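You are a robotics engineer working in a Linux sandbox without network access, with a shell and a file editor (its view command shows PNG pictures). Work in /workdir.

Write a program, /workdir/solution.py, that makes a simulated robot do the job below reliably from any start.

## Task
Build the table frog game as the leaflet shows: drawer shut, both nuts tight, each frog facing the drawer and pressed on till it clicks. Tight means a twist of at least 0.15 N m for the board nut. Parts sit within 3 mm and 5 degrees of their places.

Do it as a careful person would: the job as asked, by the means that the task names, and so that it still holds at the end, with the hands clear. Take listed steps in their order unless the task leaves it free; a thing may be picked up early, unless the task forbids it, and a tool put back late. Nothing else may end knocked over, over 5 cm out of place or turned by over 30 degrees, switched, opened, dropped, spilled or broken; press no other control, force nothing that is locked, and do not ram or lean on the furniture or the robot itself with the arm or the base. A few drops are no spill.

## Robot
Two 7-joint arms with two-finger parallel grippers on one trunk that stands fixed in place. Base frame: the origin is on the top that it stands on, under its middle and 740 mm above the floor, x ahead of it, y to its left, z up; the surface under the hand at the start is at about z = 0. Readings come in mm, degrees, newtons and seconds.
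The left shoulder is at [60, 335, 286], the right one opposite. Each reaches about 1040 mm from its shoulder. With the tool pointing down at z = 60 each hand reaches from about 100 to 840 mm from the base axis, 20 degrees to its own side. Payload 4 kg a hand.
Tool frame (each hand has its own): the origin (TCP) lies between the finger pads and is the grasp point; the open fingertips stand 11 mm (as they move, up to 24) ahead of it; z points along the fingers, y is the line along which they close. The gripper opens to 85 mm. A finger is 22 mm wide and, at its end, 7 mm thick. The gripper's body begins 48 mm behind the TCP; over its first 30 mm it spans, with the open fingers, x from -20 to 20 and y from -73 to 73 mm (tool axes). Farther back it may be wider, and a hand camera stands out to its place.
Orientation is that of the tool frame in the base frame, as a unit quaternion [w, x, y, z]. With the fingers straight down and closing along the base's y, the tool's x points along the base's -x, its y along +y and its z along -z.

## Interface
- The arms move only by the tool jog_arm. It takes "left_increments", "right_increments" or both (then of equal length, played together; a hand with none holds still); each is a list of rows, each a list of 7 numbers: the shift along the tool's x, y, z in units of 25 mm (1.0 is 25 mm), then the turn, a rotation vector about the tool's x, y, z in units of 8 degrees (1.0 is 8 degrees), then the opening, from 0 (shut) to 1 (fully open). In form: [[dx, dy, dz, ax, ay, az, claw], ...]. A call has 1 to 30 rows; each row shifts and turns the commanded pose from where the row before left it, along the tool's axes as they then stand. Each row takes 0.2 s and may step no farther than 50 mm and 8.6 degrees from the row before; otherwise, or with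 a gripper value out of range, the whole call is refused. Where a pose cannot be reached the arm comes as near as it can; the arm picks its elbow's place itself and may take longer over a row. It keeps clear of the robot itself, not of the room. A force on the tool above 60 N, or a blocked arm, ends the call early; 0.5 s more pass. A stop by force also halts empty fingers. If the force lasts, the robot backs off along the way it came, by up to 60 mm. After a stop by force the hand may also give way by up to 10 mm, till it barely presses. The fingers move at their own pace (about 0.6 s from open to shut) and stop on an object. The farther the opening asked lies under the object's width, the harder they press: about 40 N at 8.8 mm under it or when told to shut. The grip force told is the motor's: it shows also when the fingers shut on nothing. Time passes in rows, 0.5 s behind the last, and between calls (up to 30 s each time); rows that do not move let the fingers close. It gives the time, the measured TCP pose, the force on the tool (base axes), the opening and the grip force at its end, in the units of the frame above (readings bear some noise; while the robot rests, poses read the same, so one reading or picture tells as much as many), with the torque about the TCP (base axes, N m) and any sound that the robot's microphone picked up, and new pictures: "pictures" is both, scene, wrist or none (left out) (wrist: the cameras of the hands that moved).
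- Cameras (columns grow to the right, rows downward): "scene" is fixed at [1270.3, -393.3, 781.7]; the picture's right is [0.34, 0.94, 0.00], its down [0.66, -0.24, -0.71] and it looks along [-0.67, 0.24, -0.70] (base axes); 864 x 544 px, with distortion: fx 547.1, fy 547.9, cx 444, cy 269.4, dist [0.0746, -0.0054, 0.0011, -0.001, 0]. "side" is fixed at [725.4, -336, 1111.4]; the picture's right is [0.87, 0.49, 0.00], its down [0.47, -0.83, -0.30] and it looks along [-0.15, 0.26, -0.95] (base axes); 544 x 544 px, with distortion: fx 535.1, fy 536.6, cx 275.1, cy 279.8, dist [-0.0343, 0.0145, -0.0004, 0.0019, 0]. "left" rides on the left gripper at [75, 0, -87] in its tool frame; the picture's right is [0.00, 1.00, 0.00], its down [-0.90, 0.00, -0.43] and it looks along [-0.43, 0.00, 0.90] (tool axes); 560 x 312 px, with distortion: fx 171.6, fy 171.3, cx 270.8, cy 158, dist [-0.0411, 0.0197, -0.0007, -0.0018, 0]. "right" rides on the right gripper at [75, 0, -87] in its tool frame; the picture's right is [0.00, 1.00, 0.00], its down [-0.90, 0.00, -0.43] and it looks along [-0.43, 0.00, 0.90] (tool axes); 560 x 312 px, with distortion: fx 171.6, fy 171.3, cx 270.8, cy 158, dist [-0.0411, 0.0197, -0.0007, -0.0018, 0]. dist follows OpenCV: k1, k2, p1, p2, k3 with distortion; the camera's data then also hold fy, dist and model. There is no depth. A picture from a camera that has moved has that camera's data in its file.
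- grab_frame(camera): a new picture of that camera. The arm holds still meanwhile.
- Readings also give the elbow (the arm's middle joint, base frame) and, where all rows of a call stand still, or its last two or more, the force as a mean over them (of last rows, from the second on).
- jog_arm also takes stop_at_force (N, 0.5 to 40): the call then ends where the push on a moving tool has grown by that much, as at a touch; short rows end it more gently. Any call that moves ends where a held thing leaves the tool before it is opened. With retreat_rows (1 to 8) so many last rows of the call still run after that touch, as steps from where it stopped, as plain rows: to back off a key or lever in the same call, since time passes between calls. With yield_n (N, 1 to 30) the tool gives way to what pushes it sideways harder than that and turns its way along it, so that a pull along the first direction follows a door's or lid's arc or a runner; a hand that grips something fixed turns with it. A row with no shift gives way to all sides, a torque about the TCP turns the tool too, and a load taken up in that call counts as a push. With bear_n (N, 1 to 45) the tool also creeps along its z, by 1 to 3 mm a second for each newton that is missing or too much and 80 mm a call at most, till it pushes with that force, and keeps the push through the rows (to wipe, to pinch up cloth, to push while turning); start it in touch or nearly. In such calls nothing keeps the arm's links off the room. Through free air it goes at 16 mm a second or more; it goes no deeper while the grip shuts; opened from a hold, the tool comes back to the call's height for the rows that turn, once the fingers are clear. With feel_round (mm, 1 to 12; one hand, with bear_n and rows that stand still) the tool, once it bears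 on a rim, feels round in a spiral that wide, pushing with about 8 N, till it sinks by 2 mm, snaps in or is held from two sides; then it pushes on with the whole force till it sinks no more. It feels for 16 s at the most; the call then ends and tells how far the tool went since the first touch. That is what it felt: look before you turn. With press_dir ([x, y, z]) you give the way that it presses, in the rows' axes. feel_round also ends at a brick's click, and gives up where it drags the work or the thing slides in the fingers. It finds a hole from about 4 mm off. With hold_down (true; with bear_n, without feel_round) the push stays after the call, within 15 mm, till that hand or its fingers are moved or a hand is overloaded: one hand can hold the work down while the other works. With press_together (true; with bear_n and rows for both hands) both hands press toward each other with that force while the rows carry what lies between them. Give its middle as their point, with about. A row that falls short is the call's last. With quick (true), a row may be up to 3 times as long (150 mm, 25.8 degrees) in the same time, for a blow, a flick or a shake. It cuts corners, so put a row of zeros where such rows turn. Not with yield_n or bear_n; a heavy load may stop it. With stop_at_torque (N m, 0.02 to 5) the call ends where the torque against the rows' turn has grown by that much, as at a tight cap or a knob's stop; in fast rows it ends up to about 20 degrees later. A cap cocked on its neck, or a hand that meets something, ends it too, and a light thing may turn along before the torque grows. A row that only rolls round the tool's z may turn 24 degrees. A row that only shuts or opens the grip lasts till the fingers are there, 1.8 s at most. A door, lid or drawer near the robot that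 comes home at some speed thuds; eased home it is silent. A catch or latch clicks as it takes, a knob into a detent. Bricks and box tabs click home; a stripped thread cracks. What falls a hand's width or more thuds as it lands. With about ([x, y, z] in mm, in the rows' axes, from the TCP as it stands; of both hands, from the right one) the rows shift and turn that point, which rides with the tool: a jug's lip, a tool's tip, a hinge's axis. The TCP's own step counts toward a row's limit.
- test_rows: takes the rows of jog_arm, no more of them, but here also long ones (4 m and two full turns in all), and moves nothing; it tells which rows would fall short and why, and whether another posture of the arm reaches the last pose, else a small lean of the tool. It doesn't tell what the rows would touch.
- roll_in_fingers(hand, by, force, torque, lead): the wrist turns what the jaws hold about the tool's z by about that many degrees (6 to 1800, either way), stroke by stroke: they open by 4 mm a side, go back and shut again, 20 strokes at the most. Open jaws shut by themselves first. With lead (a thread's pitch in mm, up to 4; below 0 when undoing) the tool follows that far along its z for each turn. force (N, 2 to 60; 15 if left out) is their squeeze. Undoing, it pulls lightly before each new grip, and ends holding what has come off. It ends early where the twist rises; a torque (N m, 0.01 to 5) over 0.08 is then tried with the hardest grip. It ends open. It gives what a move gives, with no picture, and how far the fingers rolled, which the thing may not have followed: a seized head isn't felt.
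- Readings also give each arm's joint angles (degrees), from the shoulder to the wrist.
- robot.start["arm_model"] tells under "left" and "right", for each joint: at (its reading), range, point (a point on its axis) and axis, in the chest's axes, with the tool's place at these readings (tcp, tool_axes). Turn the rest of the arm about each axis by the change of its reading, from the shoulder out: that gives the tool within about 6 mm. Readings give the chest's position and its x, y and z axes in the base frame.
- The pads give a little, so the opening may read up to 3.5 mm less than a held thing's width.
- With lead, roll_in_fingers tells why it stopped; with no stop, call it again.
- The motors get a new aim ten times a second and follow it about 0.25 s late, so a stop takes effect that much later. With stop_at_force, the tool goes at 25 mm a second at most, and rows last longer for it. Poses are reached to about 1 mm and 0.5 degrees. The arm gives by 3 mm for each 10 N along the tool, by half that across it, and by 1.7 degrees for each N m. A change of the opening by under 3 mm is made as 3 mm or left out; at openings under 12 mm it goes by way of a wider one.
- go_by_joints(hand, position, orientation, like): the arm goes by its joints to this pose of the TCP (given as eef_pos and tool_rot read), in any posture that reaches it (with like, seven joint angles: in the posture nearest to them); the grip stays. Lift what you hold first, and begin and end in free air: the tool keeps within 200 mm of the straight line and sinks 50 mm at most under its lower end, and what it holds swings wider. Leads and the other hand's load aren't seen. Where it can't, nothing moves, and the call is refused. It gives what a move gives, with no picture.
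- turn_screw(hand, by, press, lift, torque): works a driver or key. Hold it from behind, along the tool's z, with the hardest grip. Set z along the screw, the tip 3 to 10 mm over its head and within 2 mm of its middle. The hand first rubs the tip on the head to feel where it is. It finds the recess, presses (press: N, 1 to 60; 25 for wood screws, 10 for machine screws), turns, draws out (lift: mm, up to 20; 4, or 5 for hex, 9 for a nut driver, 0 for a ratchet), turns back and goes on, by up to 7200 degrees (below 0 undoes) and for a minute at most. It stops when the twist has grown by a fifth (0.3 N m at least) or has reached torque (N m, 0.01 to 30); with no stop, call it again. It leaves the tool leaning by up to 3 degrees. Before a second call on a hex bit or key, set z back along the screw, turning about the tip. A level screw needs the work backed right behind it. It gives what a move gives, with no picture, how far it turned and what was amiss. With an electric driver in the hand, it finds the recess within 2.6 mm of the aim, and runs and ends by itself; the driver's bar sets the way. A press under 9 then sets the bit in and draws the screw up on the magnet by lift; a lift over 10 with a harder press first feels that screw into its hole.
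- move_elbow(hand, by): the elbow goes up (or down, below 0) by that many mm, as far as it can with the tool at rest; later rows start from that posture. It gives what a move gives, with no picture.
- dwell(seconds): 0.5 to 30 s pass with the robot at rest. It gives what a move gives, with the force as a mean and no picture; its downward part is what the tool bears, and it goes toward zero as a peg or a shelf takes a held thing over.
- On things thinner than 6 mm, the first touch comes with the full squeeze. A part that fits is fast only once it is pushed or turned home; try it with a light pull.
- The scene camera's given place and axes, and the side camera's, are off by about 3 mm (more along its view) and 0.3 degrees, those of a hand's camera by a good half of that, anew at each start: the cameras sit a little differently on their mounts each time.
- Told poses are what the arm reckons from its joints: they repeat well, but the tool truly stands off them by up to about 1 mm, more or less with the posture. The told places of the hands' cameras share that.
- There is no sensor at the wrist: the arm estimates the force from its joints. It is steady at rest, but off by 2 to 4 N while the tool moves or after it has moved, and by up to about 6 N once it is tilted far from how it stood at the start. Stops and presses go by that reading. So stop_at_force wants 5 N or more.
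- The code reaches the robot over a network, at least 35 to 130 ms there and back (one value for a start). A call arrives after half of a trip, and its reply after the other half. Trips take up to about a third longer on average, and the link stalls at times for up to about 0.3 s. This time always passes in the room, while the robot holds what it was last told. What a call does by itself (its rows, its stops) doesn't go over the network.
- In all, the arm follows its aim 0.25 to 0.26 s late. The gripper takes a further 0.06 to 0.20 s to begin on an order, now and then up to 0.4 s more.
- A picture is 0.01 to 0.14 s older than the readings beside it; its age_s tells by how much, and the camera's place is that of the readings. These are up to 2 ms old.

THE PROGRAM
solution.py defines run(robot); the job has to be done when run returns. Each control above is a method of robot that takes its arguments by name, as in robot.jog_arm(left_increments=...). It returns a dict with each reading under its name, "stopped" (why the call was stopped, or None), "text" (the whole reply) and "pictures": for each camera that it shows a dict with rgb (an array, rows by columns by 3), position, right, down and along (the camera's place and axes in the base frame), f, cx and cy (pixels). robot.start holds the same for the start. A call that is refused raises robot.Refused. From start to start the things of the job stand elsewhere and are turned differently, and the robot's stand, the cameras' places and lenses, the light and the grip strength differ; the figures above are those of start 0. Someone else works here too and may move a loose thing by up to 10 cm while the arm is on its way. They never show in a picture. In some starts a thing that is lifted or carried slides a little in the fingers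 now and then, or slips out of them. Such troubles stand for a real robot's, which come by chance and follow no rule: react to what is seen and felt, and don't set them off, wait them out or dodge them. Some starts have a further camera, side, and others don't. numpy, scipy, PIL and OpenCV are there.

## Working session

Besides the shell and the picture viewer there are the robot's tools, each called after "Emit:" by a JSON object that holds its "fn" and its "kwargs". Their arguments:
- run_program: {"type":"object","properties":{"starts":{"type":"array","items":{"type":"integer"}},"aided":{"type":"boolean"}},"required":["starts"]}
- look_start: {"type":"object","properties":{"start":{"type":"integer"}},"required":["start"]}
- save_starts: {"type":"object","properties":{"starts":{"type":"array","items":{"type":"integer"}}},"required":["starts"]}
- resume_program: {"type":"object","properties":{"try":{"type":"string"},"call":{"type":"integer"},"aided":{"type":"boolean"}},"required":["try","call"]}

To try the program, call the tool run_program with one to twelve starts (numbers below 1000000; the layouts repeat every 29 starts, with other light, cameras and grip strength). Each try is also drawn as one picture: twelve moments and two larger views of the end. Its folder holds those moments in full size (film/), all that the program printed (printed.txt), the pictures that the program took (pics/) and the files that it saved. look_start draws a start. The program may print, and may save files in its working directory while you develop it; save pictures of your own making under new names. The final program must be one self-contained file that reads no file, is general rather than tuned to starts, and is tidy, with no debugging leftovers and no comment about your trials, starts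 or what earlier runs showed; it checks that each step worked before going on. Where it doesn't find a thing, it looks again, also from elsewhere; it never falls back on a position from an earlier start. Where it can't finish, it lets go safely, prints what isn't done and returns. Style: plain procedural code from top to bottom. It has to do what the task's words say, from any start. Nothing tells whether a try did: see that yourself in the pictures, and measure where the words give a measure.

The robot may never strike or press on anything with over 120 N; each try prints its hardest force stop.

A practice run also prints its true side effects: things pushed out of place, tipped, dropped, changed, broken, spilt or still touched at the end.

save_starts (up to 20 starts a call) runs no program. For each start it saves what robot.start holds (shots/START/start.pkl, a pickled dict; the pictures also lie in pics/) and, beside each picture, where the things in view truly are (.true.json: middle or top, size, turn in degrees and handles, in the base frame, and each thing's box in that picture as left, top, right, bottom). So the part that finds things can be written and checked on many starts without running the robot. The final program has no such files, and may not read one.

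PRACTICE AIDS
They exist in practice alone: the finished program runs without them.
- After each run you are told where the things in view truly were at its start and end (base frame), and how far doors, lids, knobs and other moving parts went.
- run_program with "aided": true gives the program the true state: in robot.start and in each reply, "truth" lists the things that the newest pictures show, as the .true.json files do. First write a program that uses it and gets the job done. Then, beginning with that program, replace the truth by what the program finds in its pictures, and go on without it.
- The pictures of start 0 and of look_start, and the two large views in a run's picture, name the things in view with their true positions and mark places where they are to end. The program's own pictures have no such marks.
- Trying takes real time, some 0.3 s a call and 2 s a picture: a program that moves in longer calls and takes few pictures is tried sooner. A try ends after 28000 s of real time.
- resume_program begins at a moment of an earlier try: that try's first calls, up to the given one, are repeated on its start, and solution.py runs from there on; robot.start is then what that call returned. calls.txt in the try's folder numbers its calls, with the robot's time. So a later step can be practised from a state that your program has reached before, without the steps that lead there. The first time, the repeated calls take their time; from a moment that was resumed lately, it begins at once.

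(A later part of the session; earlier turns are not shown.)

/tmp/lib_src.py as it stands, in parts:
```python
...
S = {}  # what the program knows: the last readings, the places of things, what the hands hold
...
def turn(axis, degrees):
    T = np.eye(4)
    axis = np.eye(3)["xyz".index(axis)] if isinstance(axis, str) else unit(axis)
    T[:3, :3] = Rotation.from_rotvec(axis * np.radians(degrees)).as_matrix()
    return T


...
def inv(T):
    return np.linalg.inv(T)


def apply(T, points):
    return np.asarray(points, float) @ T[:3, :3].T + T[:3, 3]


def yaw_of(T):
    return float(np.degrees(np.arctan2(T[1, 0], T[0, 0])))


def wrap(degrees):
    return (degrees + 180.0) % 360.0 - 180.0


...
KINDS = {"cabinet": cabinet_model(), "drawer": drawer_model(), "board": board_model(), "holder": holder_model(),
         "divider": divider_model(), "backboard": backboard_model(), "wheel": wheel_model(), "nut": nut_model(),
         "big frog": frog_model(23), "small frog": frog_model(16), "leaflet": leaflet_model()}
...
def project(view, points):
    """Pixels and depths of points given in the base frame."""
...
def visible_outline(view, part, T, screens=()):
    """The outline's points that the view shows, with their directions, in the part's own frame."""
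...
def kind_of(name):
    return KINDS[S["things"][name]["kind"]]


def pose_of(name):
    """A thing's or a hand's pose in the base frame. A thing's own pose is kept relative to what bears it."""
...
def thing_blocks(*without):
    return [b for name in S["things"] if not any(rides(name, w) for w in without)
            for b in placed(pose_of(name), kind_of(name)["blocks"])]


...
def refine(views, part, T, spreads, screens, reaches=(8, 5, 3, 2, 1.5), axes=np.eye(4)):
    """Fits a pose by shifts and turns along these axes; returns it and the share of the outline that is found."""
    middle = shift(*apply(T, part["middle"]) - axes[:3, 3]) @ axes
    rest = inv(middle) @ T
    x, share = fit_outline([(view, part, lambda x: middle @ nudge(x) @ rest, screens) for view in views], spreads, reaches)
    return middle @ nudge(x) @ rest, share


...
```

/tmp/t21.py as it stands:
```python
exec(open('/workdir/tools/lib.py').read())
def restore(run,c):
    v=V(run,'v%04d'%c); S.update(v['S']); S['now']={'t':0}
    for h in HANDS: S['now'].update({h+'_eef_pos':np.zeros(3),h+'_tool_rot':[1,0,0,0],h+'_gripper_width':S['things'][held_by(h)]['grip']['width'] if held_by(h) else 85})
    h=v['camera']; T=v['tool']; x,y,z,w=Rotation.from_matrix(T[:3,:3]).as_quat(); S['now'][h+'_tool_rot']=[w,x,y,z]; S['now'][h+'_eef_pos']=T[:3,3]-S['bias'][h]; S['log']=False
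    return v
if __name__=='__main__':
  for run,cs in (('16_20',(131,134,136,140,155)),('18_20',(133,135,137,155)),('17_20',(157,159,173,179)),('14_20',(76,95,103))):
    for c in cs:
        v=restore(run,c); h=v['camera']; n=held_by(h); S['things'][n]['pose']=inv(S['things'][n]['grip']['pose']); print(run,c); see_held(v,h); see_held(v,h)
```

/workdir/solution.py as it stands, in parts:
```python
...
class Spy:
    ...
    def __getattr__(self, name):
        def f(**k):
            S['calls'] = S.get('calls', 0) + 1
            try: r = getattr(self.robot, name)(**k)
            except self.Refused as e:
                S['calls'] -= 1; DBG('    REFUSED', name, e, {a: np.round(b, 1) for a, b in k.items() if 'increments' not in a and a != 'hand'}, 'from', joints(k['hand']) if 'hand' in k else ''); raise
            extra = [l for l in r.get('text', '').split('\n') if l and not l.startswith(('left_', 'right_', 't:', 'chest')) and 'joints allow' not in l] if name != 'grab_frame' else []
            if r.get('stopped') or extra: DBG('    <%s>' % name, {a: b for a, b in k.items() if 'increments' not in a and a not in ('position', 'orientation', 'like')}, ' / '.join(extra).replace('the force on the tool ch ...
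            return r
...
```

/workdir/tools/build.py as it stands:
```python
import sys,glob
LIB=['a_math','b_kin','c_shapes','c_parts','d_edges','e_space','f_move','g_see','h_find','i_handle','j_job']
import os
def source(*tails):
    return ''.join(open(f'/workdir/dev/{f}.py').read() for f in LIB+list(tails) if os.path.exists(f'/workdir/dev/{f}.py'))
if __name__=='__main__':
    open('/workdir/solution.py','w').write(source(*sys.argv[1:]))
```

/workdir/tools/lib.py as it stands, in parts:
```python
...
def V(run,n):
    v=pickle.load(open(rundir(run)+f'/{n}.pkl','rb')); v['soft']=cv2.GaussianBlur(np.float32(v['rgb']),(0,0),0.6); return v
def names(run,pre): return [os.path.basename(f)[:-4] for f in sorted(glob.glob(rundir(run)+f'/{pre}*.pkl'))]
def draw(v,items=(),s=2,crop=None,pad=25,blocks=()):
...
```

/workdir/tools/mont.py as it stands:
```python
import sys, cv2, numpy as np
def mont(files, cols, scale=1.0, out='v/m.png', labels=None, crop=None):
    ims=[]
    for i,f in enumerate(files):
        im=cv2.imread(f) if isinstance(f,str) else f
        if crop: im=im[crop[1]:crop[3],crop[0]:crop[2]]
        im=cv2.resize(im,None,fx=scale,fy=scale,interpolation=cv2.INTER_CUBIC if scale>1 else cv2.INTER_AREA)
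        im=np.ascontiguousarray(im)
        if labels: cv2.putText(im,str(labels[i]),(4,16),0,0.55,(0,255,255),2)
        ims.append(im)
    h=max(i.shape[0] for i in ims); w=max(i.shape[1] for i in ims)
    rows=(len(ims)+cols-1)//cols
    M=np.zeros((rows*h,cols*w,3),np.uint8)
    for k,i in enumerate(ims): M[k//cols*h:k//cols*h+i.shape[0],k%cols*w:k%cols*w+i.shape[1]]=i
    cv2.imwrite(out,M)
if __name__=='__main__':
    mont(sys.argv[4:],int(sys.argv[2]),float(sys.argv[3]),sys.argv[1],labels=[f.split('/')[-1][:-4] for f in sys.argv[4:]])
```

```bash
cd /workdir && sed -i "s/; the commanded pose now lies on the row's line, as far along as the tool came/; the commanded pose now lies on the row's line, as far along as the tool got/" dev/x_dbg.py; grep -v "locate cabinet" runs/019_start20/log.txt | sed "s/; the commanded pose now lies.*//" | cut -c1-420
```

```text
 345.9 c143 fetch divider 2 44 8 ['68', '71', '73']
 345.9 c143 pick divider 2 ('divider 2', 'right', 13) 68 [701.7 49.1 9.2 | yaw -27.4 tilt 0.1] [701.7 49.1 48.2 | yaw -27.4 tilt 0.1]
 361.5 c148   locate holder 0.84 [-1.15 -1.88 -0.25 | -0.01 0.09 0.39]
 361.5 c148   locate divider 2 0.86 [0.85 0.38 -0.03 | 0.34 0.05 -0.19]
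 368.0 c152   grasp [-0.54 -2.00 2.57 | -8.85 0.17 -0.01] opening 6.1 of 6 [2.0, -0.1, 0.0]
 371.0 c155   held divider 2 0.97 [-0.65 -0.04 2.74 | -0.18 0.63 0.25]
 378.9 c158   held divider 2 0.76 [-0.74 -0.18 -3.24 | -0.21 -0.11 0.37]
 378.9 c158   locate drawer 0.80 [-0.05 -0.24 -0.40 | -0.13 -0.47 0.06]
 378.9 c158   aim [0.37 -1.96 47.33 | 0.30 -0.03 -0.21]
 381.7 c160   held divider 2 0.72 [0.11 -0.26 -5.98 | -0.41 -2.27 0.37]
 381.7 c160   locate drawer 0.86 [0.03 0.04 0.13 | -0.01 -0.02 0.01]
 381.7 c160   aim [0.81 0.15 -3.37 | -0.29 -2.52 0.22]
 382.8 c162   held divider 2 0.85 [-0.59 -0.23 -3.19 | -0.40 -0.57 0.50]
 382.8 c162   locate drawer 0.90 [0.02 -0.07 0.08 | 0.04 -0.06 -0.01]
 382.8 c162   aim [-0.21 -0.11 2.23 | 0.40 1.73 0.22]
 384.0 c164   held divider 2 0.85 [-0.97 -0.26 -3.29 | -0.50 -0.11 0.48]
 384.0 c164   locate drawer 0.90 [-0.02 0.25 -0.05 | -0.03 -0.06 -0.05]
 384.0 c164   aim [-0.49 0.54 0.41 | -0.40 0.40 -0.25]
 387.4 c166   slid [-0.25 -0.51 0.20 | 0.22 0.16 0.40] [3.6, 2.1, 2.2]
 387.4 c167   held divider 2 0.67 [-0.83 -0.23 -2.83 | -0.54 -0.42 0.79]
 387.4 c167   locate drawer 0.92 [-0.03 -0.12 0.05 | 0.06 0.07 -0.02]
 387.4 c167   inserted [0.04 -0.49 0.55 | 0.08 -0.14 0.70] [3.6, 2.1, 2.2]
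 390.3 c170   locate drawer 0.87 [-0.03 -0.53 0.07 | -0.38 0.01 -0.03]
 390.3 c170   locate divider 2 0.90 [-0.00 0.02 0.09 | 0.05 0.00 -0.07]
 390.3 c170   left divider 2 [-0.00 0.02 0.09 | 0.05 0.00 -0.07]
 390.3 c170 == checkpoint divider 2 cpu 2 pics 54
 390.3 c170 fetch board 64 44 ['14', '23', '26']
 390.3 c170 pick board ('board', 'right', 7) 14 [194.7 41.8 0.3 | yaw 0.1 tilt 0.0] [194.8 14.3 35.1 | yaw 90.1 tilt 0.0]
 396.5 c174   locate board 0.93 [-1.59 -1.25 0.19 | 0.03 0.04 0.23]
 402.4 c178   grasp [0.60 -0.32 -0.06 | -0.29 -0.44 0.37] opening 51.8 of 52 [3.8, 1.9, -0.7]
 405.4 c181   held board 0.84 [-0.28 -1.61 -1.59 | -2.75 0.20 0.12]
 410.6 c184   held board 0.85 [-0.32 -1.47 -1.59 | -2.87 0.22 0.11]
 410.6 c184   aim [-0.15 -2.23 48.82 | -2.92 0.15 0.33]
 413.6 c186   held board 0.88 [-0.42 -1.40 -1.53 | -2.82 0.13 0.15]
 413.6 c186   aim [-0.59 -0.14 -0.44 | -0.12 -0.29 0.02]
 414.7 c188     <jog_arm> {'stop_at_force': 7} stopped in row 5 (right hand): touch
 416.6 c188   slid [0.24 0.18 0.92 | 0.19 0.24 0.03] [1.0, 3.7, -0.1]
 416.6 c189   held board 0.87 [-0.37 -1.43 -1.56 | -2.87 -0.02 0.17]
 416.6 c189   inserted [0.26 0.33 0.90 | 0.16 0.08 0.03] [1.0, 3.7, -0.1]
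 419.8 c192   locate board 0.85 [0.11 -0.03 0.25 | 0.64 -0.10 0.07]
 419.8 c192   left board [0.11 -0.03 0.25 | 0.64 -0.10 0.07]
 419.8 c192 == checkpoint board cpu 4 pics 60
 419.8 c192 fetch nut 1 24 12 ['48', '49', '49']
 419.8 c192 pick nut 1 ('nut 1', 'left', 4) 48 [6.0 -152.1 -0.0 | yaw 0.0 tilt 0.0] [6.0 -152.1 26.1 | yaw -120.0 tilt 0.0]
 433.0 c197   locate nut 1 0.97 [-0.12 -0.16 -0.08 | -0.00 0.00 0.00]
 438.6 c201   grasp [0.16 0.37 -0.54 | -0.06 0.10 0.10] opening 25.9 of 25.5 [0.5, 0.7, 0.8]
 441.6 c204   held nut 1 0.81 [0.11 0.12 -1.38 | 0.22 -0.16 -0.00]
 444.4 c206   held nut 1 0.81 [0.15 0.15 -1.52 | 0.52 -0.30 -0.00]
 444.4 c206   aim [-2.94 -2.37 49.74 | 0.69 -0.19 0.20]
 447.2 c208   held nut 1 0.88 [0.20 0.20 -1.46 | 0.93 -0.52 -0.00]
 447.2 c208   aim [0.40 0.43 -0.03 | 0.20 -0.36 0.23]
 448.2 c210     <jog_arm> {'stop_at_force': 6} stopped in row 4 (left hand): touch
 449.7 c210   nut down [-0.32 -0.21 5.77 | 0.06 -0.04 0.14] [1.2, 0.8, 0.4] [-0.16, 0.1, -0.07] 25.9
 449.7 c212     <roll_in_fingers> {'hand': 'left', 'by': 900, 'force': 20, 'torque': 0.25, 'lead': 1} fingers rolled: 870.0 / strokes: 6
 511.7 c212   rolled [-0.83 -0.04 30.11 | -127.78 -126.47 1.52] [ 22.6  52.6 -58.   92.7  48.4  62.4 162.7] 38.5 {'stopped': None, 't': 511.7, 'fingers rolled': 870.0, 'strokes': 6, 'pictures': {}}
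 511.7 c214     <roll_in_fingers> {'hand': 'left', 'by': 900, 'force': 20, 'torque': 0.25, 'lead': 1} fingers rolled: 900.0 / strokes: 6
 583.9 c214   rolled [-0.93 -0.80 28.58 | -127.33 -126.37 0.71] [ 22.6  54.2 -59.9  91.9  50.2  64.7 161.2] 38.2 {'stopped': None, 't': 583.9, 'fingers rolled': 900.0, 'strokes': 6, 'pictures': {}}
 583.9 c216     <roll_in_fingers> {'hand': 'left', 'by': 900, 'force': 20, 'torque': 0.25, 'lead': 1} fingers rolled: 399.0 / strokes: 5 / stopped: the twist at the wrist rose to the torque asked for
 634.5 c216   rolled [-1.25 -0.41 27.12 | 123.83 -129.66 -0.64] [ 44.5  39.7 -16.5  93.3  13.   48.9  12.7] 36.0 {'stopped': 'the twist at the wrist rose to the torque asked for', 't': 634.5, 'fingers rolled': 399.0, 'strokes': 5, 'pictures': {}}
 636.2 c219 == checkpoint nut 1 cpu 5 pics 69
 636.2 c219 fetch nut 2 24 12 ['54', '54', '54']
 636.2 c219 pick nut 2 ('nut 2', 'right', 8) 54 [167.6 213.6 -0.1 | yaw 0.0 tilt 0.0] [167.6 213.6 25.9 | yaw -60.0 tilt 0.0]
 651.1 c225   locate nut 2 0.97 [0.36 0.54 0.04 | -0.00 -0.00 0.00]
 656.7 c229   grasp [-0.34 -0.09 -0.20 | -0.00 -0.00 0.26] opening 25.9 of 25.5 [2.0, 2.5, 1.0]
 659.7 c232   held nut 2 0.88 [0.36 -0.29 0.40 | -1.15 -0.52 0.00]
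 663.6 c234   held nut 2 0.91 [0.41 -0.26 0.29 | -1.26 -0.54 0.00]
 663.6 c234   aim [2.91 1.18 49.87 | -1.08 -0.66 0.11]
 666.5 c236   held nut 2 0.91 [0.42 -0.25 0.39 | -1.13 -0.41 0.00]
 666.5 c236   aim [0.36 -0.81 -0.31 | -0.18 0.14 0.10]
 667.7 c238     <jog_arm> {'stop_at_force': 6} stopped in row 4 (right hand): touch
 669.2 c238   nut down [0.26 0.20 6.90 | 0.34 -0.11 0.10] [0.5, 2.6, 0.5] [-0.5, 0.25, 0.18] 25.6
 669.2 c240     <roll_in_fingers> {'hand': 'right', 'by': 900, 'force': 20, 'torque': 0.25, 'lead': 1} fingers rolled: 840.0 / strokes: 6
 730.7 c240   rolled [0.30 -0.47 31.09 | 0.88 179.76 0.77] [  55.6   46.9   40.5   85.4  -33.7   60.  -173.7] 38.2 {'stopped': None, 't': 730.7, 'fingers rolled': 840.0, 'strokes': 6, 'pictures': {}}
 730.7 c242     <roll_in_fingers> {'hand': 'right', 'by': 900, 'force': 20, 'torque': 0.25, 'lead': 1} fingers rolled: 900.0 / strokes: 6
 803.5 c242   rolled [0.43 -0.32 29.34 | -1.06 -179.91 -1.20] [  57.1   48.2   44.    85.2  -36.9   61.5 -171.4] 36.0 {'stopped': None, 't': 803.5, 'fingers rolled': 900.0, 'strokes': 6, 'pictures': {}}
 803.5 c244     <roll_in_fingers> {'hand': 'right', 'by': 900, 'force': 20, 'torque': 0.25, 'lead': 1} fingers rolled: 413.0 / strokes: 5 / stopped: the twist at the wrist rose to the torque asked for
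 854.9 c244   rolled [0.72 -0.59 28.47 | -177.49 23.96 0.29] [ 33.1  42.5   0.9  84.1  -1.8  53.2 -32.8] 36.0 {'stopped': 'the twist at the wrist rose to the torque asked for', 't': 854.9, 'fingers rolled': 413.0, 'strokes': 5, 'pictures': {}}
 856.7 c247 == checkpoint nut 2 cpu 6 pics 78
 856.7 c247 fetch small frog 1 28 0 []
 856.7 c247 stopover small frog 1 [208.9 -0.3 0.0 | yaw 104.0 tilt 0.0]
 856.7 c247 pick small frog 1 ('small frog 1', 'right', 25) 45 [126.6 -270.6 18.0 | yaw -61.9 tilt 78.4] [154.3 -274.7 24.8 | yaw 172.1 tilt 56.6]
 870.2 c251   locate small frog 1 0.67 [1.28 2.61 0.64 | -0.21 -1.09 -0.73]
 875.9 c255   grasp [-0.09 -0.39 0.42 | 0.25 0.13 -0.19] opening 33.8 of 32 [2.0, 0.6, 0.3]
 878.9 c258   held small frog 1 0.62 [2.12 -0.64 -0.08 | -1.07 -0.52 0.00]
 887.6 c261   held small frog 1 0.54 [1.79 -0.51 0.19 | -2.04 0.24 0.31]
 891.2 c263   set down small frog 1 [0.25 -0.59 0.82 | 0.05 -0.04 0.01] [1.0, 0.5, 5.4]
 894.5 c266   locate small frog 1 0.73 [-1.27 1.43 -0.05 | -0.01 0.00 0.59]
 894.5 c266 fetch small frog 1 28 22 ['46', '46', '48']
 894.5 c266 pick small frog 1 ('small frog 1', 'right', 1) 46 [208.3 -1.5 -0.1 | yaw 104.6 tilt 0.0] [208.3 -1.5 26.0 | yaw -165.4 tilt 0.0]
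 903.5 c270   locate small frog 1 0.60 [-2.90 0.04 0.05 | 0.01 0.00 0.03]
 908.7 c274   grasp [0.27 -0.28 -0.03 | 0.35 -0.07 -0.31] opening 32.0 of 32 [0.2, 1.8, -0.8]
 911.7 c277   held small frog 1 0.56 [-0.28 -0.04 1.16 | 0.57 -0.01 0.16]
 917.1 c280   held small frog 1 0.67 [-0.27 -0.31 0.83 | 0.54 0.02 0.20]
 917.1 c280   locate board 0.76 [-0.09 0.22 0.07 | -0.07 -0.19 0.13]
 917.1 c280   aim [-1.04 0.40 49.15 | 0.85 0.15 -0.04]
 919.9 c282   held small frog 1 0.65 [-0.41 0.23 1.37 | 0.96 0.30 0.60]
 919.9 c282   locate board 0.86 [-0.04 -0.07 -0.01 | -0.19 0.00 -0.02]
 919.9 c282   aim [-0.32 0.54 0.65 | 0.88 0.62 0.44]
 921.0 c284   held small frog 1 0.64 [-0.46 0.44 1.44 | 1.35 0.40 0.73]
 921.0 c284   locate board 0.77 [-0.01 0.02 -0.00 | -0.04 0.02 0.01]
 921.0 c284   aim [0.18 0.02 0.67 | 0.31 0.02 -0.02]
 923.5 c286   frog down [-0.03 0.52 2.07 | -0.12 -0.17 -0.02] [0.2, 0.7, 2.7] [-0.03, 0.29, 0.38] 32.0
 926.2 c287   frog pressed 15 [0.48 0.92 1.57 | 0.09 -0.44 0.07] [-0.9, -0.3, 14.4] [-0.14, 0.35, 0.35] 32.0 {'stopped': None, 't': 926.2, 'pictures': {}}
 926.2 c288     <jog_arm> {'bear_n': 25, 'press_dir': [0.022374841170268476, -0.020107919107729865, 0.9995474166200231]} heard: snap
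 928.8 c288   frog pressed 25 [0.43 1.03 0.27 | 0.11 -0.28 -0.02] [-2.9, -2.5, 24.6] [-0.07, 0.54, 0.26] 32.0 {'stopped': None, 't': 928.8, 'heard': 'snap', 'pictures': {}}
 931.4 c289   frog pressed 35 [0.05 1.03 -2.53 | 0.26 0.27 -0.03] [-4.1, -3.6, 34.7] [-0.33, 0.83, 0.25] 32.0 {'stopped': None, 't': 931.4, 'pictures': {}}
 934.0 c290   frog pressed 45 [0.09 1.08 -2.73 | 0.45 0.41 -0.03] [-5.6, -6.0, 45.1] [-0.34, 1.07, 0.28] 32.0 {'stopped': None, 't': 934.0, 'pictures': {}}
 934.0 c291   held small frog 1 0.61 [-0.50 0.26 4.79 | 2.01 0.71 1.09]
 934.0 c291   locate board 0.84 [-0.00 0.02 0.01 | -0.01 0.02 0.01]
 937.7 c294   locate board 0.80 [-0.06 0.18 0.15 | -0.28 0.00 -0.20]
 937.7 c294   locate small frog 1 0.74 [0.46 0.27 0.19 | 0.02 0.09 0.11]
 937.7 c294   left small frog 1 [0.46 0.27 0.19 | 0.02 0.09 0.11]
 937.7 c294 == checkpoint small frog 1 cpu 10 pics 89
 937.7 c294 fetch small frog 2 28 0 []
 937.7 c294 stopover small frog 2 [235.9 -38.9 18.2 | yaw 52.8 tilt 77.7]
 937.7 c294 pick small frog 2 ('small frog 2', 'left', 31) 16 [98.6 -154.1 17.9 | yaw 171.5 tilt 78.2] [92.6 -159.9 33.8 | yaw 44.5 tilt 0.3]
 954.2 c299   locate small frog 2 0.78 [-0.05 -0.39 -0.33 | -0.33 -0.18 0.11]
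 960.1 c303   grasp [0.07 0.38 -0.32 | -0.38 0.11 0.13] opening 31.7 of 32 [0.1, 0.3, 1.7]
 963.2 c306   held small frog 2 0.77 [0.48 -0.08 0.15 | 0.39 0.04 -0.18]
 971.2 c308   held small frog 2 0.75 [0.52 -0.10 0.06 | 0.66 0.52 -0.21]
 973.0 c310     <jog_arm> {'stop_at_force': 7} stopped in row 6 (left hand): touch
 975.5 c310   set down small frog 2 [-0.01 0.14 -0.19 | 0.39 0.07 -0.07] [-0.5, 1.0, 1.2]
 978.3 c313   locate small frog 2 0.80 [-0.14 0.24 0.44 | 0.17 0.50 0.08]
 978.3 c313 fetch small frog 2 28 0 []
 978.3 c313 stopover small frog 2 [370.3 138.9 0.0 | yaw -165.7 tilt 0.0]
 978.3 c313 pick small frog 2 ('small frog 2', 'right', 26) 38 [236.2 -38.5 17.9 | yaw 51.8 tilt 78.2] [229.6 -13.3 27.0 | yaw 104.8 tilt 44.8]
 994.2 c320   locate small frog 2 0.69 [0.20 -0.88 -0.36 | -0.55 -1.03 -0.71]
 999.9 c324   grasp [0.32 -0.16 -0.55 | -0.04 -0.00 0.03] opening 34.6 of 32 [0.6, 0.2, -0.5]
1003.0 c327   held small frog 2 0.62 [-0.50 0.21 -0.57 | -0.61 1.17 -0.08]
1010.0 c329     REFUSED go_by_joints it found no way there; nothing moved {'position': array([396.2, -65.6, 209.9]), 'orientation': array([-0.1,  0.9, -0. ,  0.4]), 'like': array([ 68.5,  12.5,   8. , 134.6, -94.8, -31.7,  41.4])} from [ 74.5  30.6   4.4 106.  -39.5  32.9  31.3]
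1018.9 c332   held small frog 2 0.41 [0.05 0.08 -0.72 | -0.84 0.49 0.04]
1022.5 c334   set down small frog 2 [0.15 0.08 0.18 | 0.22 -0.03 0.02] [2.2, -0.7, 4.7]
1025.3 c337   locate small frog 2 0.68 [1.50 -1.04 -0.09 | 0.01 0.00 0.67]
1025.3 c337 fetch small frog 2 28 24 ['50', '52', '55']
1025.3 c337 pick small frog 2 ('small frog 2', 'left', 0) 50 [368.5 139.4 -0.1 | yaw -165.0 tilt 0.0] [368.5 139.4 26.0 | yaw 105.0 tilt 0.0]
1046.5 c344   locate small frog 2 0.77 [-2.55 0.52 0.23 | -0.02 0.01 1.68]
1052.0 c348   grasp [-0.70 0.15 -0.30 | 0.24 0.10 0.09] opening 32.0 of 32 [-0.8, -0.5, 3.6]
1055.0 c351   held small frog 2 0.75 [0.10 -1.12 0.03 | 0.38 0.08 0.63]
1065.5 c354   held small frog 2 0.83 [0.10 -1.11 0.11 | 0.54 0.11 1.18]
1065.5 c354   locate board 0.94 [0.12 0.04 -0.12 | 0.16 0.28 -0.03]
1065.5 c354   aim [-3.50 -1.63 50.25 | 0.09 -0.17 1.49]
1068.4 c356   held small frog 2 0.80 [0.12 -1.35 0.62 | 0.75 0.03 1.49]
1068.4 c356   locate board 0.93 [0.05 0.00 0.03 | -0.11 -0.02 0.03]
1068.4 c356   aim [0.82 0.04 0.38 | 0.44 -0.13 0.26]
1069.5 c358     <jog_arm> {'stop_at_force': 6} stopped in row 4 (left hand): touch
1071.1 c358   frog down [-0.30 -0.41 2.69 | 0.08 0.16 -0.23] [0.0, 1.1, 2.1] [-0.42, -0.02, -0.22] 32.0
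1073.7 c359   frog pressed 15 [0.17 -0.66 2.49 | -0.04 -0.07 -0.22] [-1.8, 2.1, 13.7] [-0.26, 0.07, -0.23] 32.0 {'stopped': None, 't': 1073.7, 'pictures': {}}
1073.7 c360     <jog_arm> {'bear_n': 25, 'press_dir': [-0.011247977504044993, -0.0012159975680048644, 0.9999360001279997]} heard: snap
1076.3 c360   frog pressed 25 [0.09 -0.61 1.00 | -0.20 -0.05 -0.39] [-5.7, 4.5, 23.7] [-0.25, -0.08, -0.17] 32.0 {'stopped': None, 't': 1076.3, 'heard': 'snap', 'pictures': {}}
1079.0 c361   frog pressed 35 [0.13 -1.00 -1.40 | -0.13 -0.14 -0.47] [-8.4, 7.8, 35.4] [-0.12, 0.27, -0.14] 32.0 {'stopped': None, 't': 1079.0, 'pictures': {}}
1081.6 c362   frog pressed 45 [0.20 -0.98 -1.51 | -0.04 -0.07 -0.47] [-11.6, 8.6, 44.3] [-0.01, 0.37, -0.1] 32.0 {'stopped': None, 't': 1081.6, 'pictures': {}}
1081.6 c363   held small frog 2 0.77 [0.09 -0.97 3.94 | 1.03 -0.01 1.86]
1081.6 c363   locate board 0.91 [0.01 0.01 0.04 | 0.02 -0.02 0.03]
1084.9 c366   locate board 0.93 [0.04 0.02 0.01 | 0.15 0.06 0.03]
1084.9 c366   locate small frog 2 0.84 [0.09 -0.03 0.31 | -0.36 -0.06 0.19]
1084.9 c366   left small frog 2 [0.09 -0.03 0.31 | -0.36 -0.06 0.19]
1084.9 c366 == checkpoint small frog 2 cpu 19 pics 103
1084.9 c366 fetch big frog 28 0 []
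1084.9 c366 stopover big frog [237.8 -104.6 25.1 | yaw 52.6 tilt 77.7]
1084.9 c366 pick big frog ('big frog', 'left', 31) 15 [209.6 -160.8 25.0 | yaw -38.3 tilt 77.8] [217.9 -158.8 39.1 | yaw -166.4 tilt 0.2]
1093.6 c370   locate big frog 0.77 [-0.69 -1.88 0.64 | -0.47 0.11 -0.24]
1099.7 c374   grasp [-0.07 -0.76 -0.16 | 0.11 0.10 0.28] opening 43.9 of 46 [0.6, -0.7, 0.2]
1102.7 c377   held big frog 0.75 [-0.89 0.44 0.95 | 1.16 -0.12 -0.31]
1108.0 c379   held big frog 0.80 [-1.47 0.68 1.76 | 1.27 -0.28 -0.17]
1111.7 c381   set down big frog [-1.67 0.57 0.04 | -0.25 0.27 0.20] [0.1, 1.1, 0.8]
1114.3 c384   locate big frog 0.67 [-0.60 0.73 -1.00 | 0.19 0.28 -0.38]
1114.3 c384 fetch big frog 28 0 []
1114.3 c384 stopover big frog [228.4 -40.4 0.0 | yaw 104.2 tilt 0.0]
1114.3 c384 pick big frog ('big frog', 'right', 25) 44 [238.7 -105.8 24.5 | yaw 52.4 tilt 78.0] [232.3 -80.0 30.2 | yaw -76.5 tilt 57.0]
1131.8 c390   locate big frog 0.60 [-0.08 0.03 -0.10 | -0.29 -1.38 0.07]
1137.8 c394   grasp [-0.27 -0.11 -0.04 | 0.07 0.27 0.45] opening 48.2 of 46 [0.7, 2.1, 0.8]
1140.8 c397   held big frog 0.47 [2.23 -0.67 -0.79 | -1.46 -1.60 -0.05]
1140.8 c397     REFUSED go_by_joints it found no way there; nothing moved {'position': array([228.5, -29.3,  94.9]), 'orientation': array([ 0.3,  0.7,  0.6, -0.3]), 'like': array([71.7, 52.2,  0.2, 84.7, 12.3, 86.7, 12.1])} from [  98.4   64.5   34.    84.2    0.8   87.9 -143.9]
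1149.6 c400   held big frog 0.54 [1.64 -0.43 -0.51 | -1.98 -0.43 0.00]
1151.4 c402     <jog_arm> {'stop_at_force': 7} stopped in row 6 (right hand): touch
1153.5 c402   set down big frog [-0.21 0.67 0.80 | -0.02 0.15 0.20] [2.2, 0.8, -0.1]
1156.1 c405   locate big frog 0.77 [-1.09 0.36 0.13 | -0.00 -0.00 0.64]
1156.1 c405 fetch big frog 28 22 ['42', '46', '47']
1156.1 c405 pick big frog ('big frog', 'left', 0) 42 [227.7 -41.9 0.1 | yaw 105.0 tilt 0.0] [227.7 -41.9 24.5 | yaw 15.0 tilt 0.0]
1169.1 c411   locate big frog 0.77 [1.88 -0.71 -0.57 | -0.01 0.00 1.38]
1175.0 c415   grasp [-0.12 0.10 -1.19 | -0.05 0.33 -0.41] opening 45.7 of 46 [0.4, 0.8, 3.9]
1178.0 c418   held big frog 0.72 [0.03 0.39 -0.97 | 0.96 -0.12 -0.13]
1185.6 c421   held big frog 0.82 [0.15 0.59 -1.09 | 1.10 -0.26 -0.17]
1185.6 c421   locate board 0.96 [0.05 0.02 -0.15 | 0.16 -0.05 0.03]
1185.6 c421   aim [-0.30 0.87 47.93 | 0.69 -0.22 -0.14]
1188.4 c423   held big frog 0.80 [0.19 0.41 -0.97 | 0.93 -0.34 -0.16]
1188.4 c423   locate board 0.88 [-0.00 -0.03 -0.04 | -0.25 -0.01 0.03]
1188.4 c423   aim [-0.58 0.53 -0.16 | 0.42 0.00 -0.03]
1189.5 c425     <jog_arm> {'stop_at_force': 6} stopped in row 3 (left hand): touch
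1190.7 c425   frog down [0.34 -0.23 7.75 | -0.10 -0.26 -0.03] [-0.5, 1.1, 0.0] [-0.15, -0.11, -0.01] 45.7
1190.7 c426     <jog_arm> {'bear_n': 10, 'press_dir': [-0.014031136522058283, -0.0017701433816139107, 0.9998999918993436], 'feel_round': 2} the left tool went since the first touch: [-0.4, 0.8, -6.9] / stopped in row 2 (left hand): it sank and bears again, or is held from two sides; the commanded pose is now the measured one
1193.2 c426   frog felt [-0.27 0.44 0.94 | -0.75 -0.18 -0.12] [-0.2, 1.7, 0.8] [-0.33, -0.03, 0.05] 45.7
1195.9 c427   frog pressed 15 [-0.09 0.31 0.84 | -0.91 -0.16 -0.19] [-3.0, 4.3, 12.2] [-0.29, 0.03, 0.05] 45.7 {'stopped': None, 't': 1195.9, 'pictures': {}}
1198.5 c428   frog pressed 25 [0.04 0.25 0.75 | -1.00 -0.23 -0.19] [-5.5, 7.2, 23.7] [-0.27, 0.12, 0.05] 45.7 {'stopped': None, 't': 1198.5, 'pictures': {}}
1201.1 c429   frog pressed 35 [0.26 -1.09 -3.05 | -1.09 -0.30 -0.03] [-8.3, 7.3, 33.6] [-0.09, 0.04, 0.01] 45.7 {'stopped': None, 't': 1201.1, 'pictures': {}}
1203.7 c430   frog pressed 45 [0.24 -1.19 -3.05 | -1.09 -0.30 -0.03] [-10.5, 9.2, 43.3] [0.03, 0.14, 0.02] 45.7 {'stopped': None, 't': 1203.7, 'pictures': {}}
1203.7 c431   held big frog 0.78 [0.11 1.74 2.99 | 2.74 -0.21 -0.57]
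1203.7 c431   locate board 0.90 [-0.00 -0.01 -0.03 | -0.08 0.00 0.02]
1207.5 c434   locate board 0.95 [0.03 0.02 -0.06 | 0.06 -0.02 -0.01]
1207.5 c434   locate big frog 0.79 [0.18 0.55 0.32 | 0.20 0.09 0.17]
1207.5 c434   left big frog [0.18 0.55 0.32 | 0.20 0.09 0.17]
1207.5 c434 == checkpoint big frog cpu 26 pics 117
1207.5 c434 fetch wheel 14 2 ['60', '65']
1207.5 c434 pick wheel ('wheel', 'right', 4) 60 [108.4 -75.3 -0.1 | yaw 114.1 tilt 0.0] [113.2 -73.2 24.1 | yaw 24.1 tilt 30.0]
1218.4 c440   locate wheel 0.85 [-1.79 1.16 0.44 | -0.02 -0.00 -0.49]
1224.3 c444   grasp [0.73 0.43 -0.88 | 0.16 0.04 0.18] opening 58.0 of 58 [3.1, 1.6, -1.0]
1227.3 c447   held wheel 0.74 [0.24 1.08 0.52 | 0.07 -0.09 0.23]
1231.8 c450   held wheel 0.63 [0.37 0.98 0.63 | 0.14 -0.37 0.60]
1231.8 c450   locate board 0.83 [0.05 -0.45 0.31 | -0.02 0.19 -0.03]
1231.8 c450   aim [1.74 1.84 51.16 | 0.08 -0.77 0.28]
1234.7 c452   held wheel 0.67 [0.11 0.91 0.43 | -0.56 0.29 0.09]
1234.7 c452   locate board 0.80 [-0.00 -0.24 0.08 | -0.23 -0.04 0.01]
1234.7 c452   aim [-0.88 -0.29 -0.39 | -0.57 0.46 -0.64]
1237.1 c454   slid [-0.04 -0.19 -0.10 | 0.18 0.33 -0.22] [0.5, 3.1, 1.2]
1237.1 c455   held wheel 0.67 [0.19 0.81 0.52 | -0.27 -0.11 0.24]
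1237.1 c455   locate board 0.74 [-0.01 -0.05 0.01 | 0.01 -0.03 0.03]
1237.1 c455   inserted [0.11 -0.45 0.00 | 0.49 -0.08 -0.05] [0.5, 3.1, 1.2]
1240.2 c458   locate board 0.67 [0.01 -0.29 0.04 | 0.30 0.03 -0.09]
1240.2 c458   locate wheel 0.67 [-0.40 0.29 -0.05 | 1.97 -0.12 0.11]
1240.2 c458   left wheel [-0.40 0.29 -0.05 | 1.97 -0.12 0.11]
1240.2 c458 == checkpoint wheel cpu 27 pics 123
1240.2 c458 fetch backboard 11 4 ['28', '31', '38']
1240.2 c458 pick backboard ('backboard', 'left', 1) 28 [722.6 92.5 8.9 | yaw -27.0 tilt 0.1] [692.4 108.0 128.9 | yaw 153.0 tilt 15.0]
1253.7 c462   locate holder 0.66 [2.03 3.25 -0.14 | 0.24 0.03 -0.11]
1253.7 c462   locate backboard 0.50 [0.46 -0.58 0.60 | -0.07 -0.50 -0.25]
1253.7 c462 TROUBLE backboard the backboard isn't where it was
```

```bash
cd /workdir && cat > /tmp/t22.py <<'EOF'
exec(open('/workdir/tools/lib.py').read())
ims=[]
for c,n in ((266,'small frog 1'),(270,'small frog 1'),(284,'small frog 1'),(294,'small frog 1'),(356,'small frog 1'),(411,'big frog'),(423,'big frog')):
    v=V('19_20','v%04d'%c); p=v['poses'][n]; k=KINDS[v['things'][n]['kind']]
    uv,d=project(v,apply(p,k['middle'])); r=int(171/d*(26 if 'small' in n else 36))+4; x,y=uv.astype(int); s=250/(2*r)
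    ims.append([cv2.resize(draw(v,it,s=s,crop=[x-r,y-r,x+r,y+r]),(250,250)) for it in ([],[(k,p)])])
mont([a for a,b in ims]+[b for a,b in ims],7,1,'/workdir/v/m.png')
EOF
python3 /tmp/t22.py
```

```text
(no output)
```

View /workdir/v/m.png

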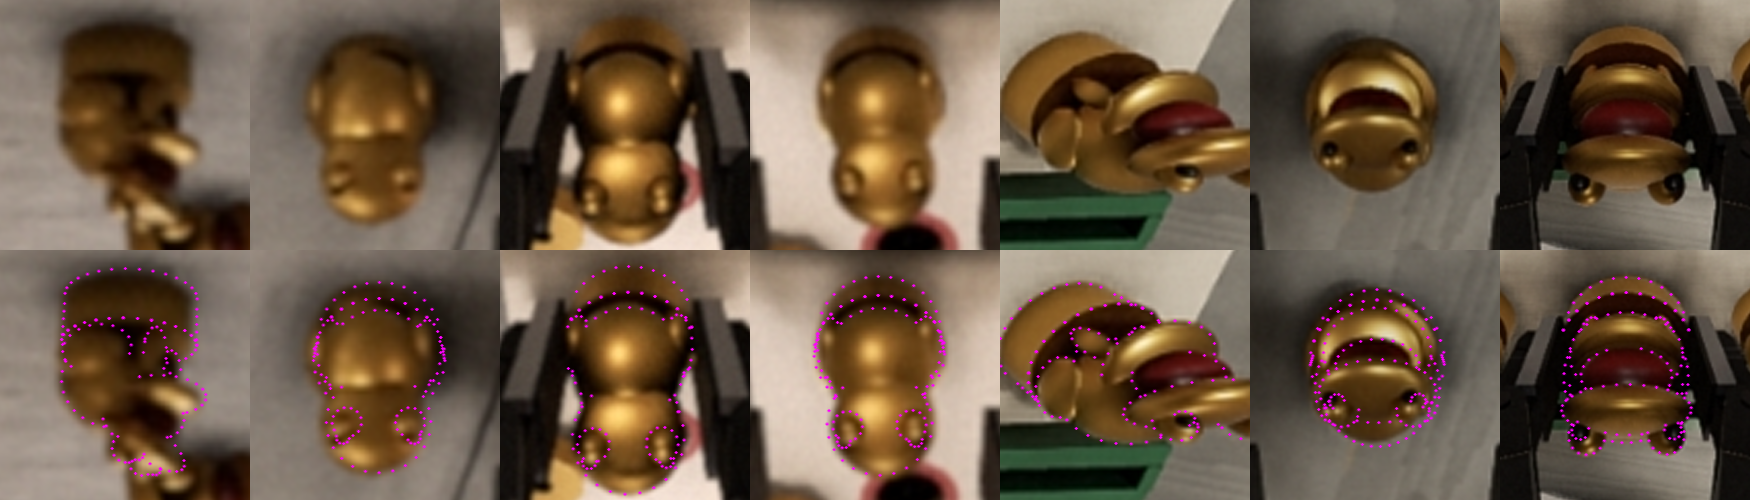

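```bash
cd /workdir && cat > /tmp/t23.py <<'EOF'
exec(open('/tmp/t21.py').read().split("if __name__")[0])
truth={'small frog 1':18,'small frog 2':15,'big frog':14}
for n in truth:
    out=[]
    for c in [int(x[1:]) for x in names('19_20','v0') if int(x[1:])>=260]:
        v=restore('19_20',c); th=S['things'][n]
        if pose_of(n)[2,2]<0.99: continue
        T0=pose_of(n); part=kind_of(n)
        if len(visible_outline(v,part,T0,thing_blocks(n))[0])<50: continue
        d=project(v,T0[:3,3])[1]
        if d>260: continue
        res=[]
        for y0 in (-6,0,6):
            T,sh=refine([v],part,T0@turn('z',y0),[3,3,0.6,0.2,0.2,20],thing_blocks(n),(4,3,2,1.5,1.5))
            res.append((sh,wrap(yaw_of(T)-yaw_of(T0))))
        az=apply(inv(T0),v['pose'][:3,3]); 
        print(n,c,th['on'],'d%.0f az%.0f el%.0f'%(d,np.degrees(np.arctan2(az[1],az[0])),np.degrees(np.arctan2(az[2],np.hypot(*az[:2])))),'yaw0 %.1f'%yaw_of(T0),' '.join('%.2f:%+.1f'%r for r in res))
EOF
python3 /tmp/t23.py
```

```text
small frog 1 261 right d129 az-16 el15 yaw0 104.1 0.66:-19.4 0.62:+3.0 0.63:+3.6
small frog 1 266 None d193 az-17 el25 yaw0 104.0 0.73:+2.0 0.72:+2.4 0.75:+2.8
small frog 1 270 None d197 az89 el67 yaw0 104.6 0.47:-3.1 0.54:+7.7 0.54:+7.7
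small frog 1 277 right d135 az88 el56 yaw0 104.9 0.54:+3.0 0.54:+4.9 0.56:+4.7
small frog 1 280 right d134 az88 el55 yaw0 14.4 0.65:+1.8 0.63:+2.2 0.63:+2.3
small frog 1 282 right d134 az88 el55 yaw0 14.5 0.61:+2.2 0.63:+2.3 0.62:+3.2
small frog 1 284 right d133 az88 el55 yaw0 14.3 0.65:+1.4 0.65:+2.0 0.65:+2.3
small frog 1 291 right d133 az88 el55 yaw0 14.4 0.43:-2.8 0.42:-2.2 0.47:+2.9
small frog 1 294 board d175 az89 el63 yaw0 14.4 0.76:+4.7 0.76:+4.7 0.74:+5.0
small frog 1 308 board d136 az-151 el42 yaw0 14.4 0.82:+4.5 0.81:+4.4 0.81:+4.6
small frog 1 313 board d135 az-152 el42 yaw0 14.4 0.87:+4.7 0.86:+4.7 0.86:+4.8
small frog 1 327 board d175 az124 el5 yaw0 14.4 0.48:-5.5 0.46:-5.5 0.64:+2.6
small frog 1 332 board d129 az86 el42 yaw0 14.4 0.63:+4.5 0.66:+4.8 0.67:+4.7
small frog 1 337 board d135 az104 el31 yaw0 14.4 0.75:+3.0 0.75:+3.1 0.75:+3.1
small frog 1 354 board d189 az-33 el51 yaw0 14.4 0.84:+2.1 0.83:+2.3 0.83:+2.4
small frog 1 356 board d142 az-32 el42 yaw0 14.1 0.86:+2.2 0.86:+2.3 0.87:+2.4
small frog 1 363 board d130 az-33 el39 yaw0 14.2 0.84:+2.7 0.84:+2.8 0.85:+2.8
small frog 1 366 board d170 az-32 el49 yaw0 14.1 0.87:+2.5 0.86:+2.7 0.86:+2.7
small frog 1 379 board d169 az-137 el34 yaw0 14.3 0.77:+4.4 0.78:+4.4 0.78:+4.6
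small frog 1 390 board d118 az159 el36 yaw0 14.3 0.76:+5.4 0.76:+5.5 0.76:+5.5
small frog 1 397 board d117 az166 el39 yaw0 14.3 0.76:+5.8 0.77:+5.8 0.76:+6.0
small frog 1 400 board d100 az128 el12 yaw0 14.3 0.60:+3.5 0.60:+3.6 0.57:+3.7
small frog 1 421 board d187 az-52 el61 yaw0 14.3 0.77:+1.3 0.79:+1.6 0.79:+1.7
small frog 1 423 board d143 az-51 el52 yaw0 14.4 0.86:+3.0 0.86:+3.1 0.84:+3.1
small frog 1 431 board d131 az-51 el50 yaw0 14.4 0.88:+2.5 0.88:+2.6 0.87:+2.7
small frog 1 434 board d173 az-50 el59 yaw0 14.4 0.79:+2.7 0.78:+2.8 0.79:+3.0
small frog 1 450 board d221 az-72 el36 yaw0 14.3 0.73:+3.6 0.73:+3.9 0.53:+28.8
small frog 1 458 board d248 az-75 el30 yaw0 14.7 0.60:-0.1 0.61:+1.1 0.61:+1.7
small frog 2 332 right d140 az-15 el72 yaw0 -165.7 0.51:-9.8 0.45:-1.7 0.53:+6.2
small frog 2 337 None d202 az-15 el59 yaw0 -165.7 0.71:+1.7 0.70:+2.2 0.66:+3.0
small frog 2 344 None d197 az-89 el67 yaw0 -165.0 0.75:+3.8 0.75:+3.9 0.76:+4.0
small frog 2 351 left d134 az-90 el56 yaw0 -163.4 0.78:+3.0 0.77:+3.1 0.77:+3.1
small frog 2 354 left d133 az-91 el57 yaw0 14.9 0.85:+1.3 0.85:+1.5 0.86:+1.5
small frog 2 356 left d133 az-92 el57 yaw0 14.0 0.84:+0.9 0.85:+0.9 0.84:+0.9
small frog 2 363 left d133 az-92 el57 yaw0 13.6 0.67:+1.7 0.69:+1.9 0.62:+2.5
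small frog 2 366 board d172 az-92 el65 yaw0 14.0 0.84:+1.3 0.84:+1.5 0.83:+1.5
small frog 2 421 board d186 az-129 el60 yaw0 14.4 0.92:+0.8 0.92:+0.8 0.92:+0.9
small frog 2 423 board d142 az-129 el52 yaw0 14.4 0.88:+1.5 0.88:+1.6 0.88:+1.6
small frog 2 431 board d130 az-129 el49 yaw0 14.4 0.87:+0.9 0.87:+0.9 0.86:+1.1
small frog 2 434 board d172 az-130 el59 yaw0 14.5 0.86:-0.4 0.87:-0.3 0.86:-0.2
small frog 2 450 board d220 az-110 el36 yaw0 14.4 0.70:+1.2 0.71:+1.8 0.75:+2.5
small frog 2 458 board d248 az-106 el30 yaw0 14.8 0.69:+4.9 0.69:+6.0 0.70:+6.4
big frog 400 right d128 az-16 el13 yaw0 104.3 0.55:-13.0 0.54:-2.8 0.59:+5.1
big frog 405 None d193 az-17 el25 yaw0 104.4 0.78:+1.1 0.78:+1.2 0.79:+1.4
big frog 411 None d195 az-90 el67 yaw0 105.0 0.77:+1.9 0.77:+2.1 0.77:+2.1
big frog 418 left d133 az-90 el56 yaw0 106.8 0.73:-0.3 0.73:-0.2 0.73:-0.1
big frog 421 left d133 az-90 el57 yaw0 14.2 0.85:-0.5 0.84:-0.3 0.84:-0.3
big frog 423 left d133 az-90 el57 yaw0 14.2 0.82:-0.1 0.80:-0.0 0.81:-0.1
big frog 431 left d133 az-90 el57 yaw0 14.1 0.59:-1.7 0.60:-0.3 0.32:+8.1
big frog 434 board d173 az-89 el66 yaw0 14.3 0.80:+0.1 0.80:+0.2 0.79:+0.2
big frog 450 board d221 az-91 el38 yaw0 14.4 0.61:+0.3 0.57:+1.7 0.63:+2.8
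big frog 452 board d192 az-92 el26 yaw0 14.7 0.73:-1.7 0.73:+1.2 0.68:+5.3
big frog 455 board d185 az-91 el21 yaw0 14.8 0.77:-0.3 0.80:+0.0 0.80:+0.3
big frog 458 board d248 az-91 el31 yaw0 14.8 0.58:+2.2 0.58:+3.2 0.59:+3.7
```

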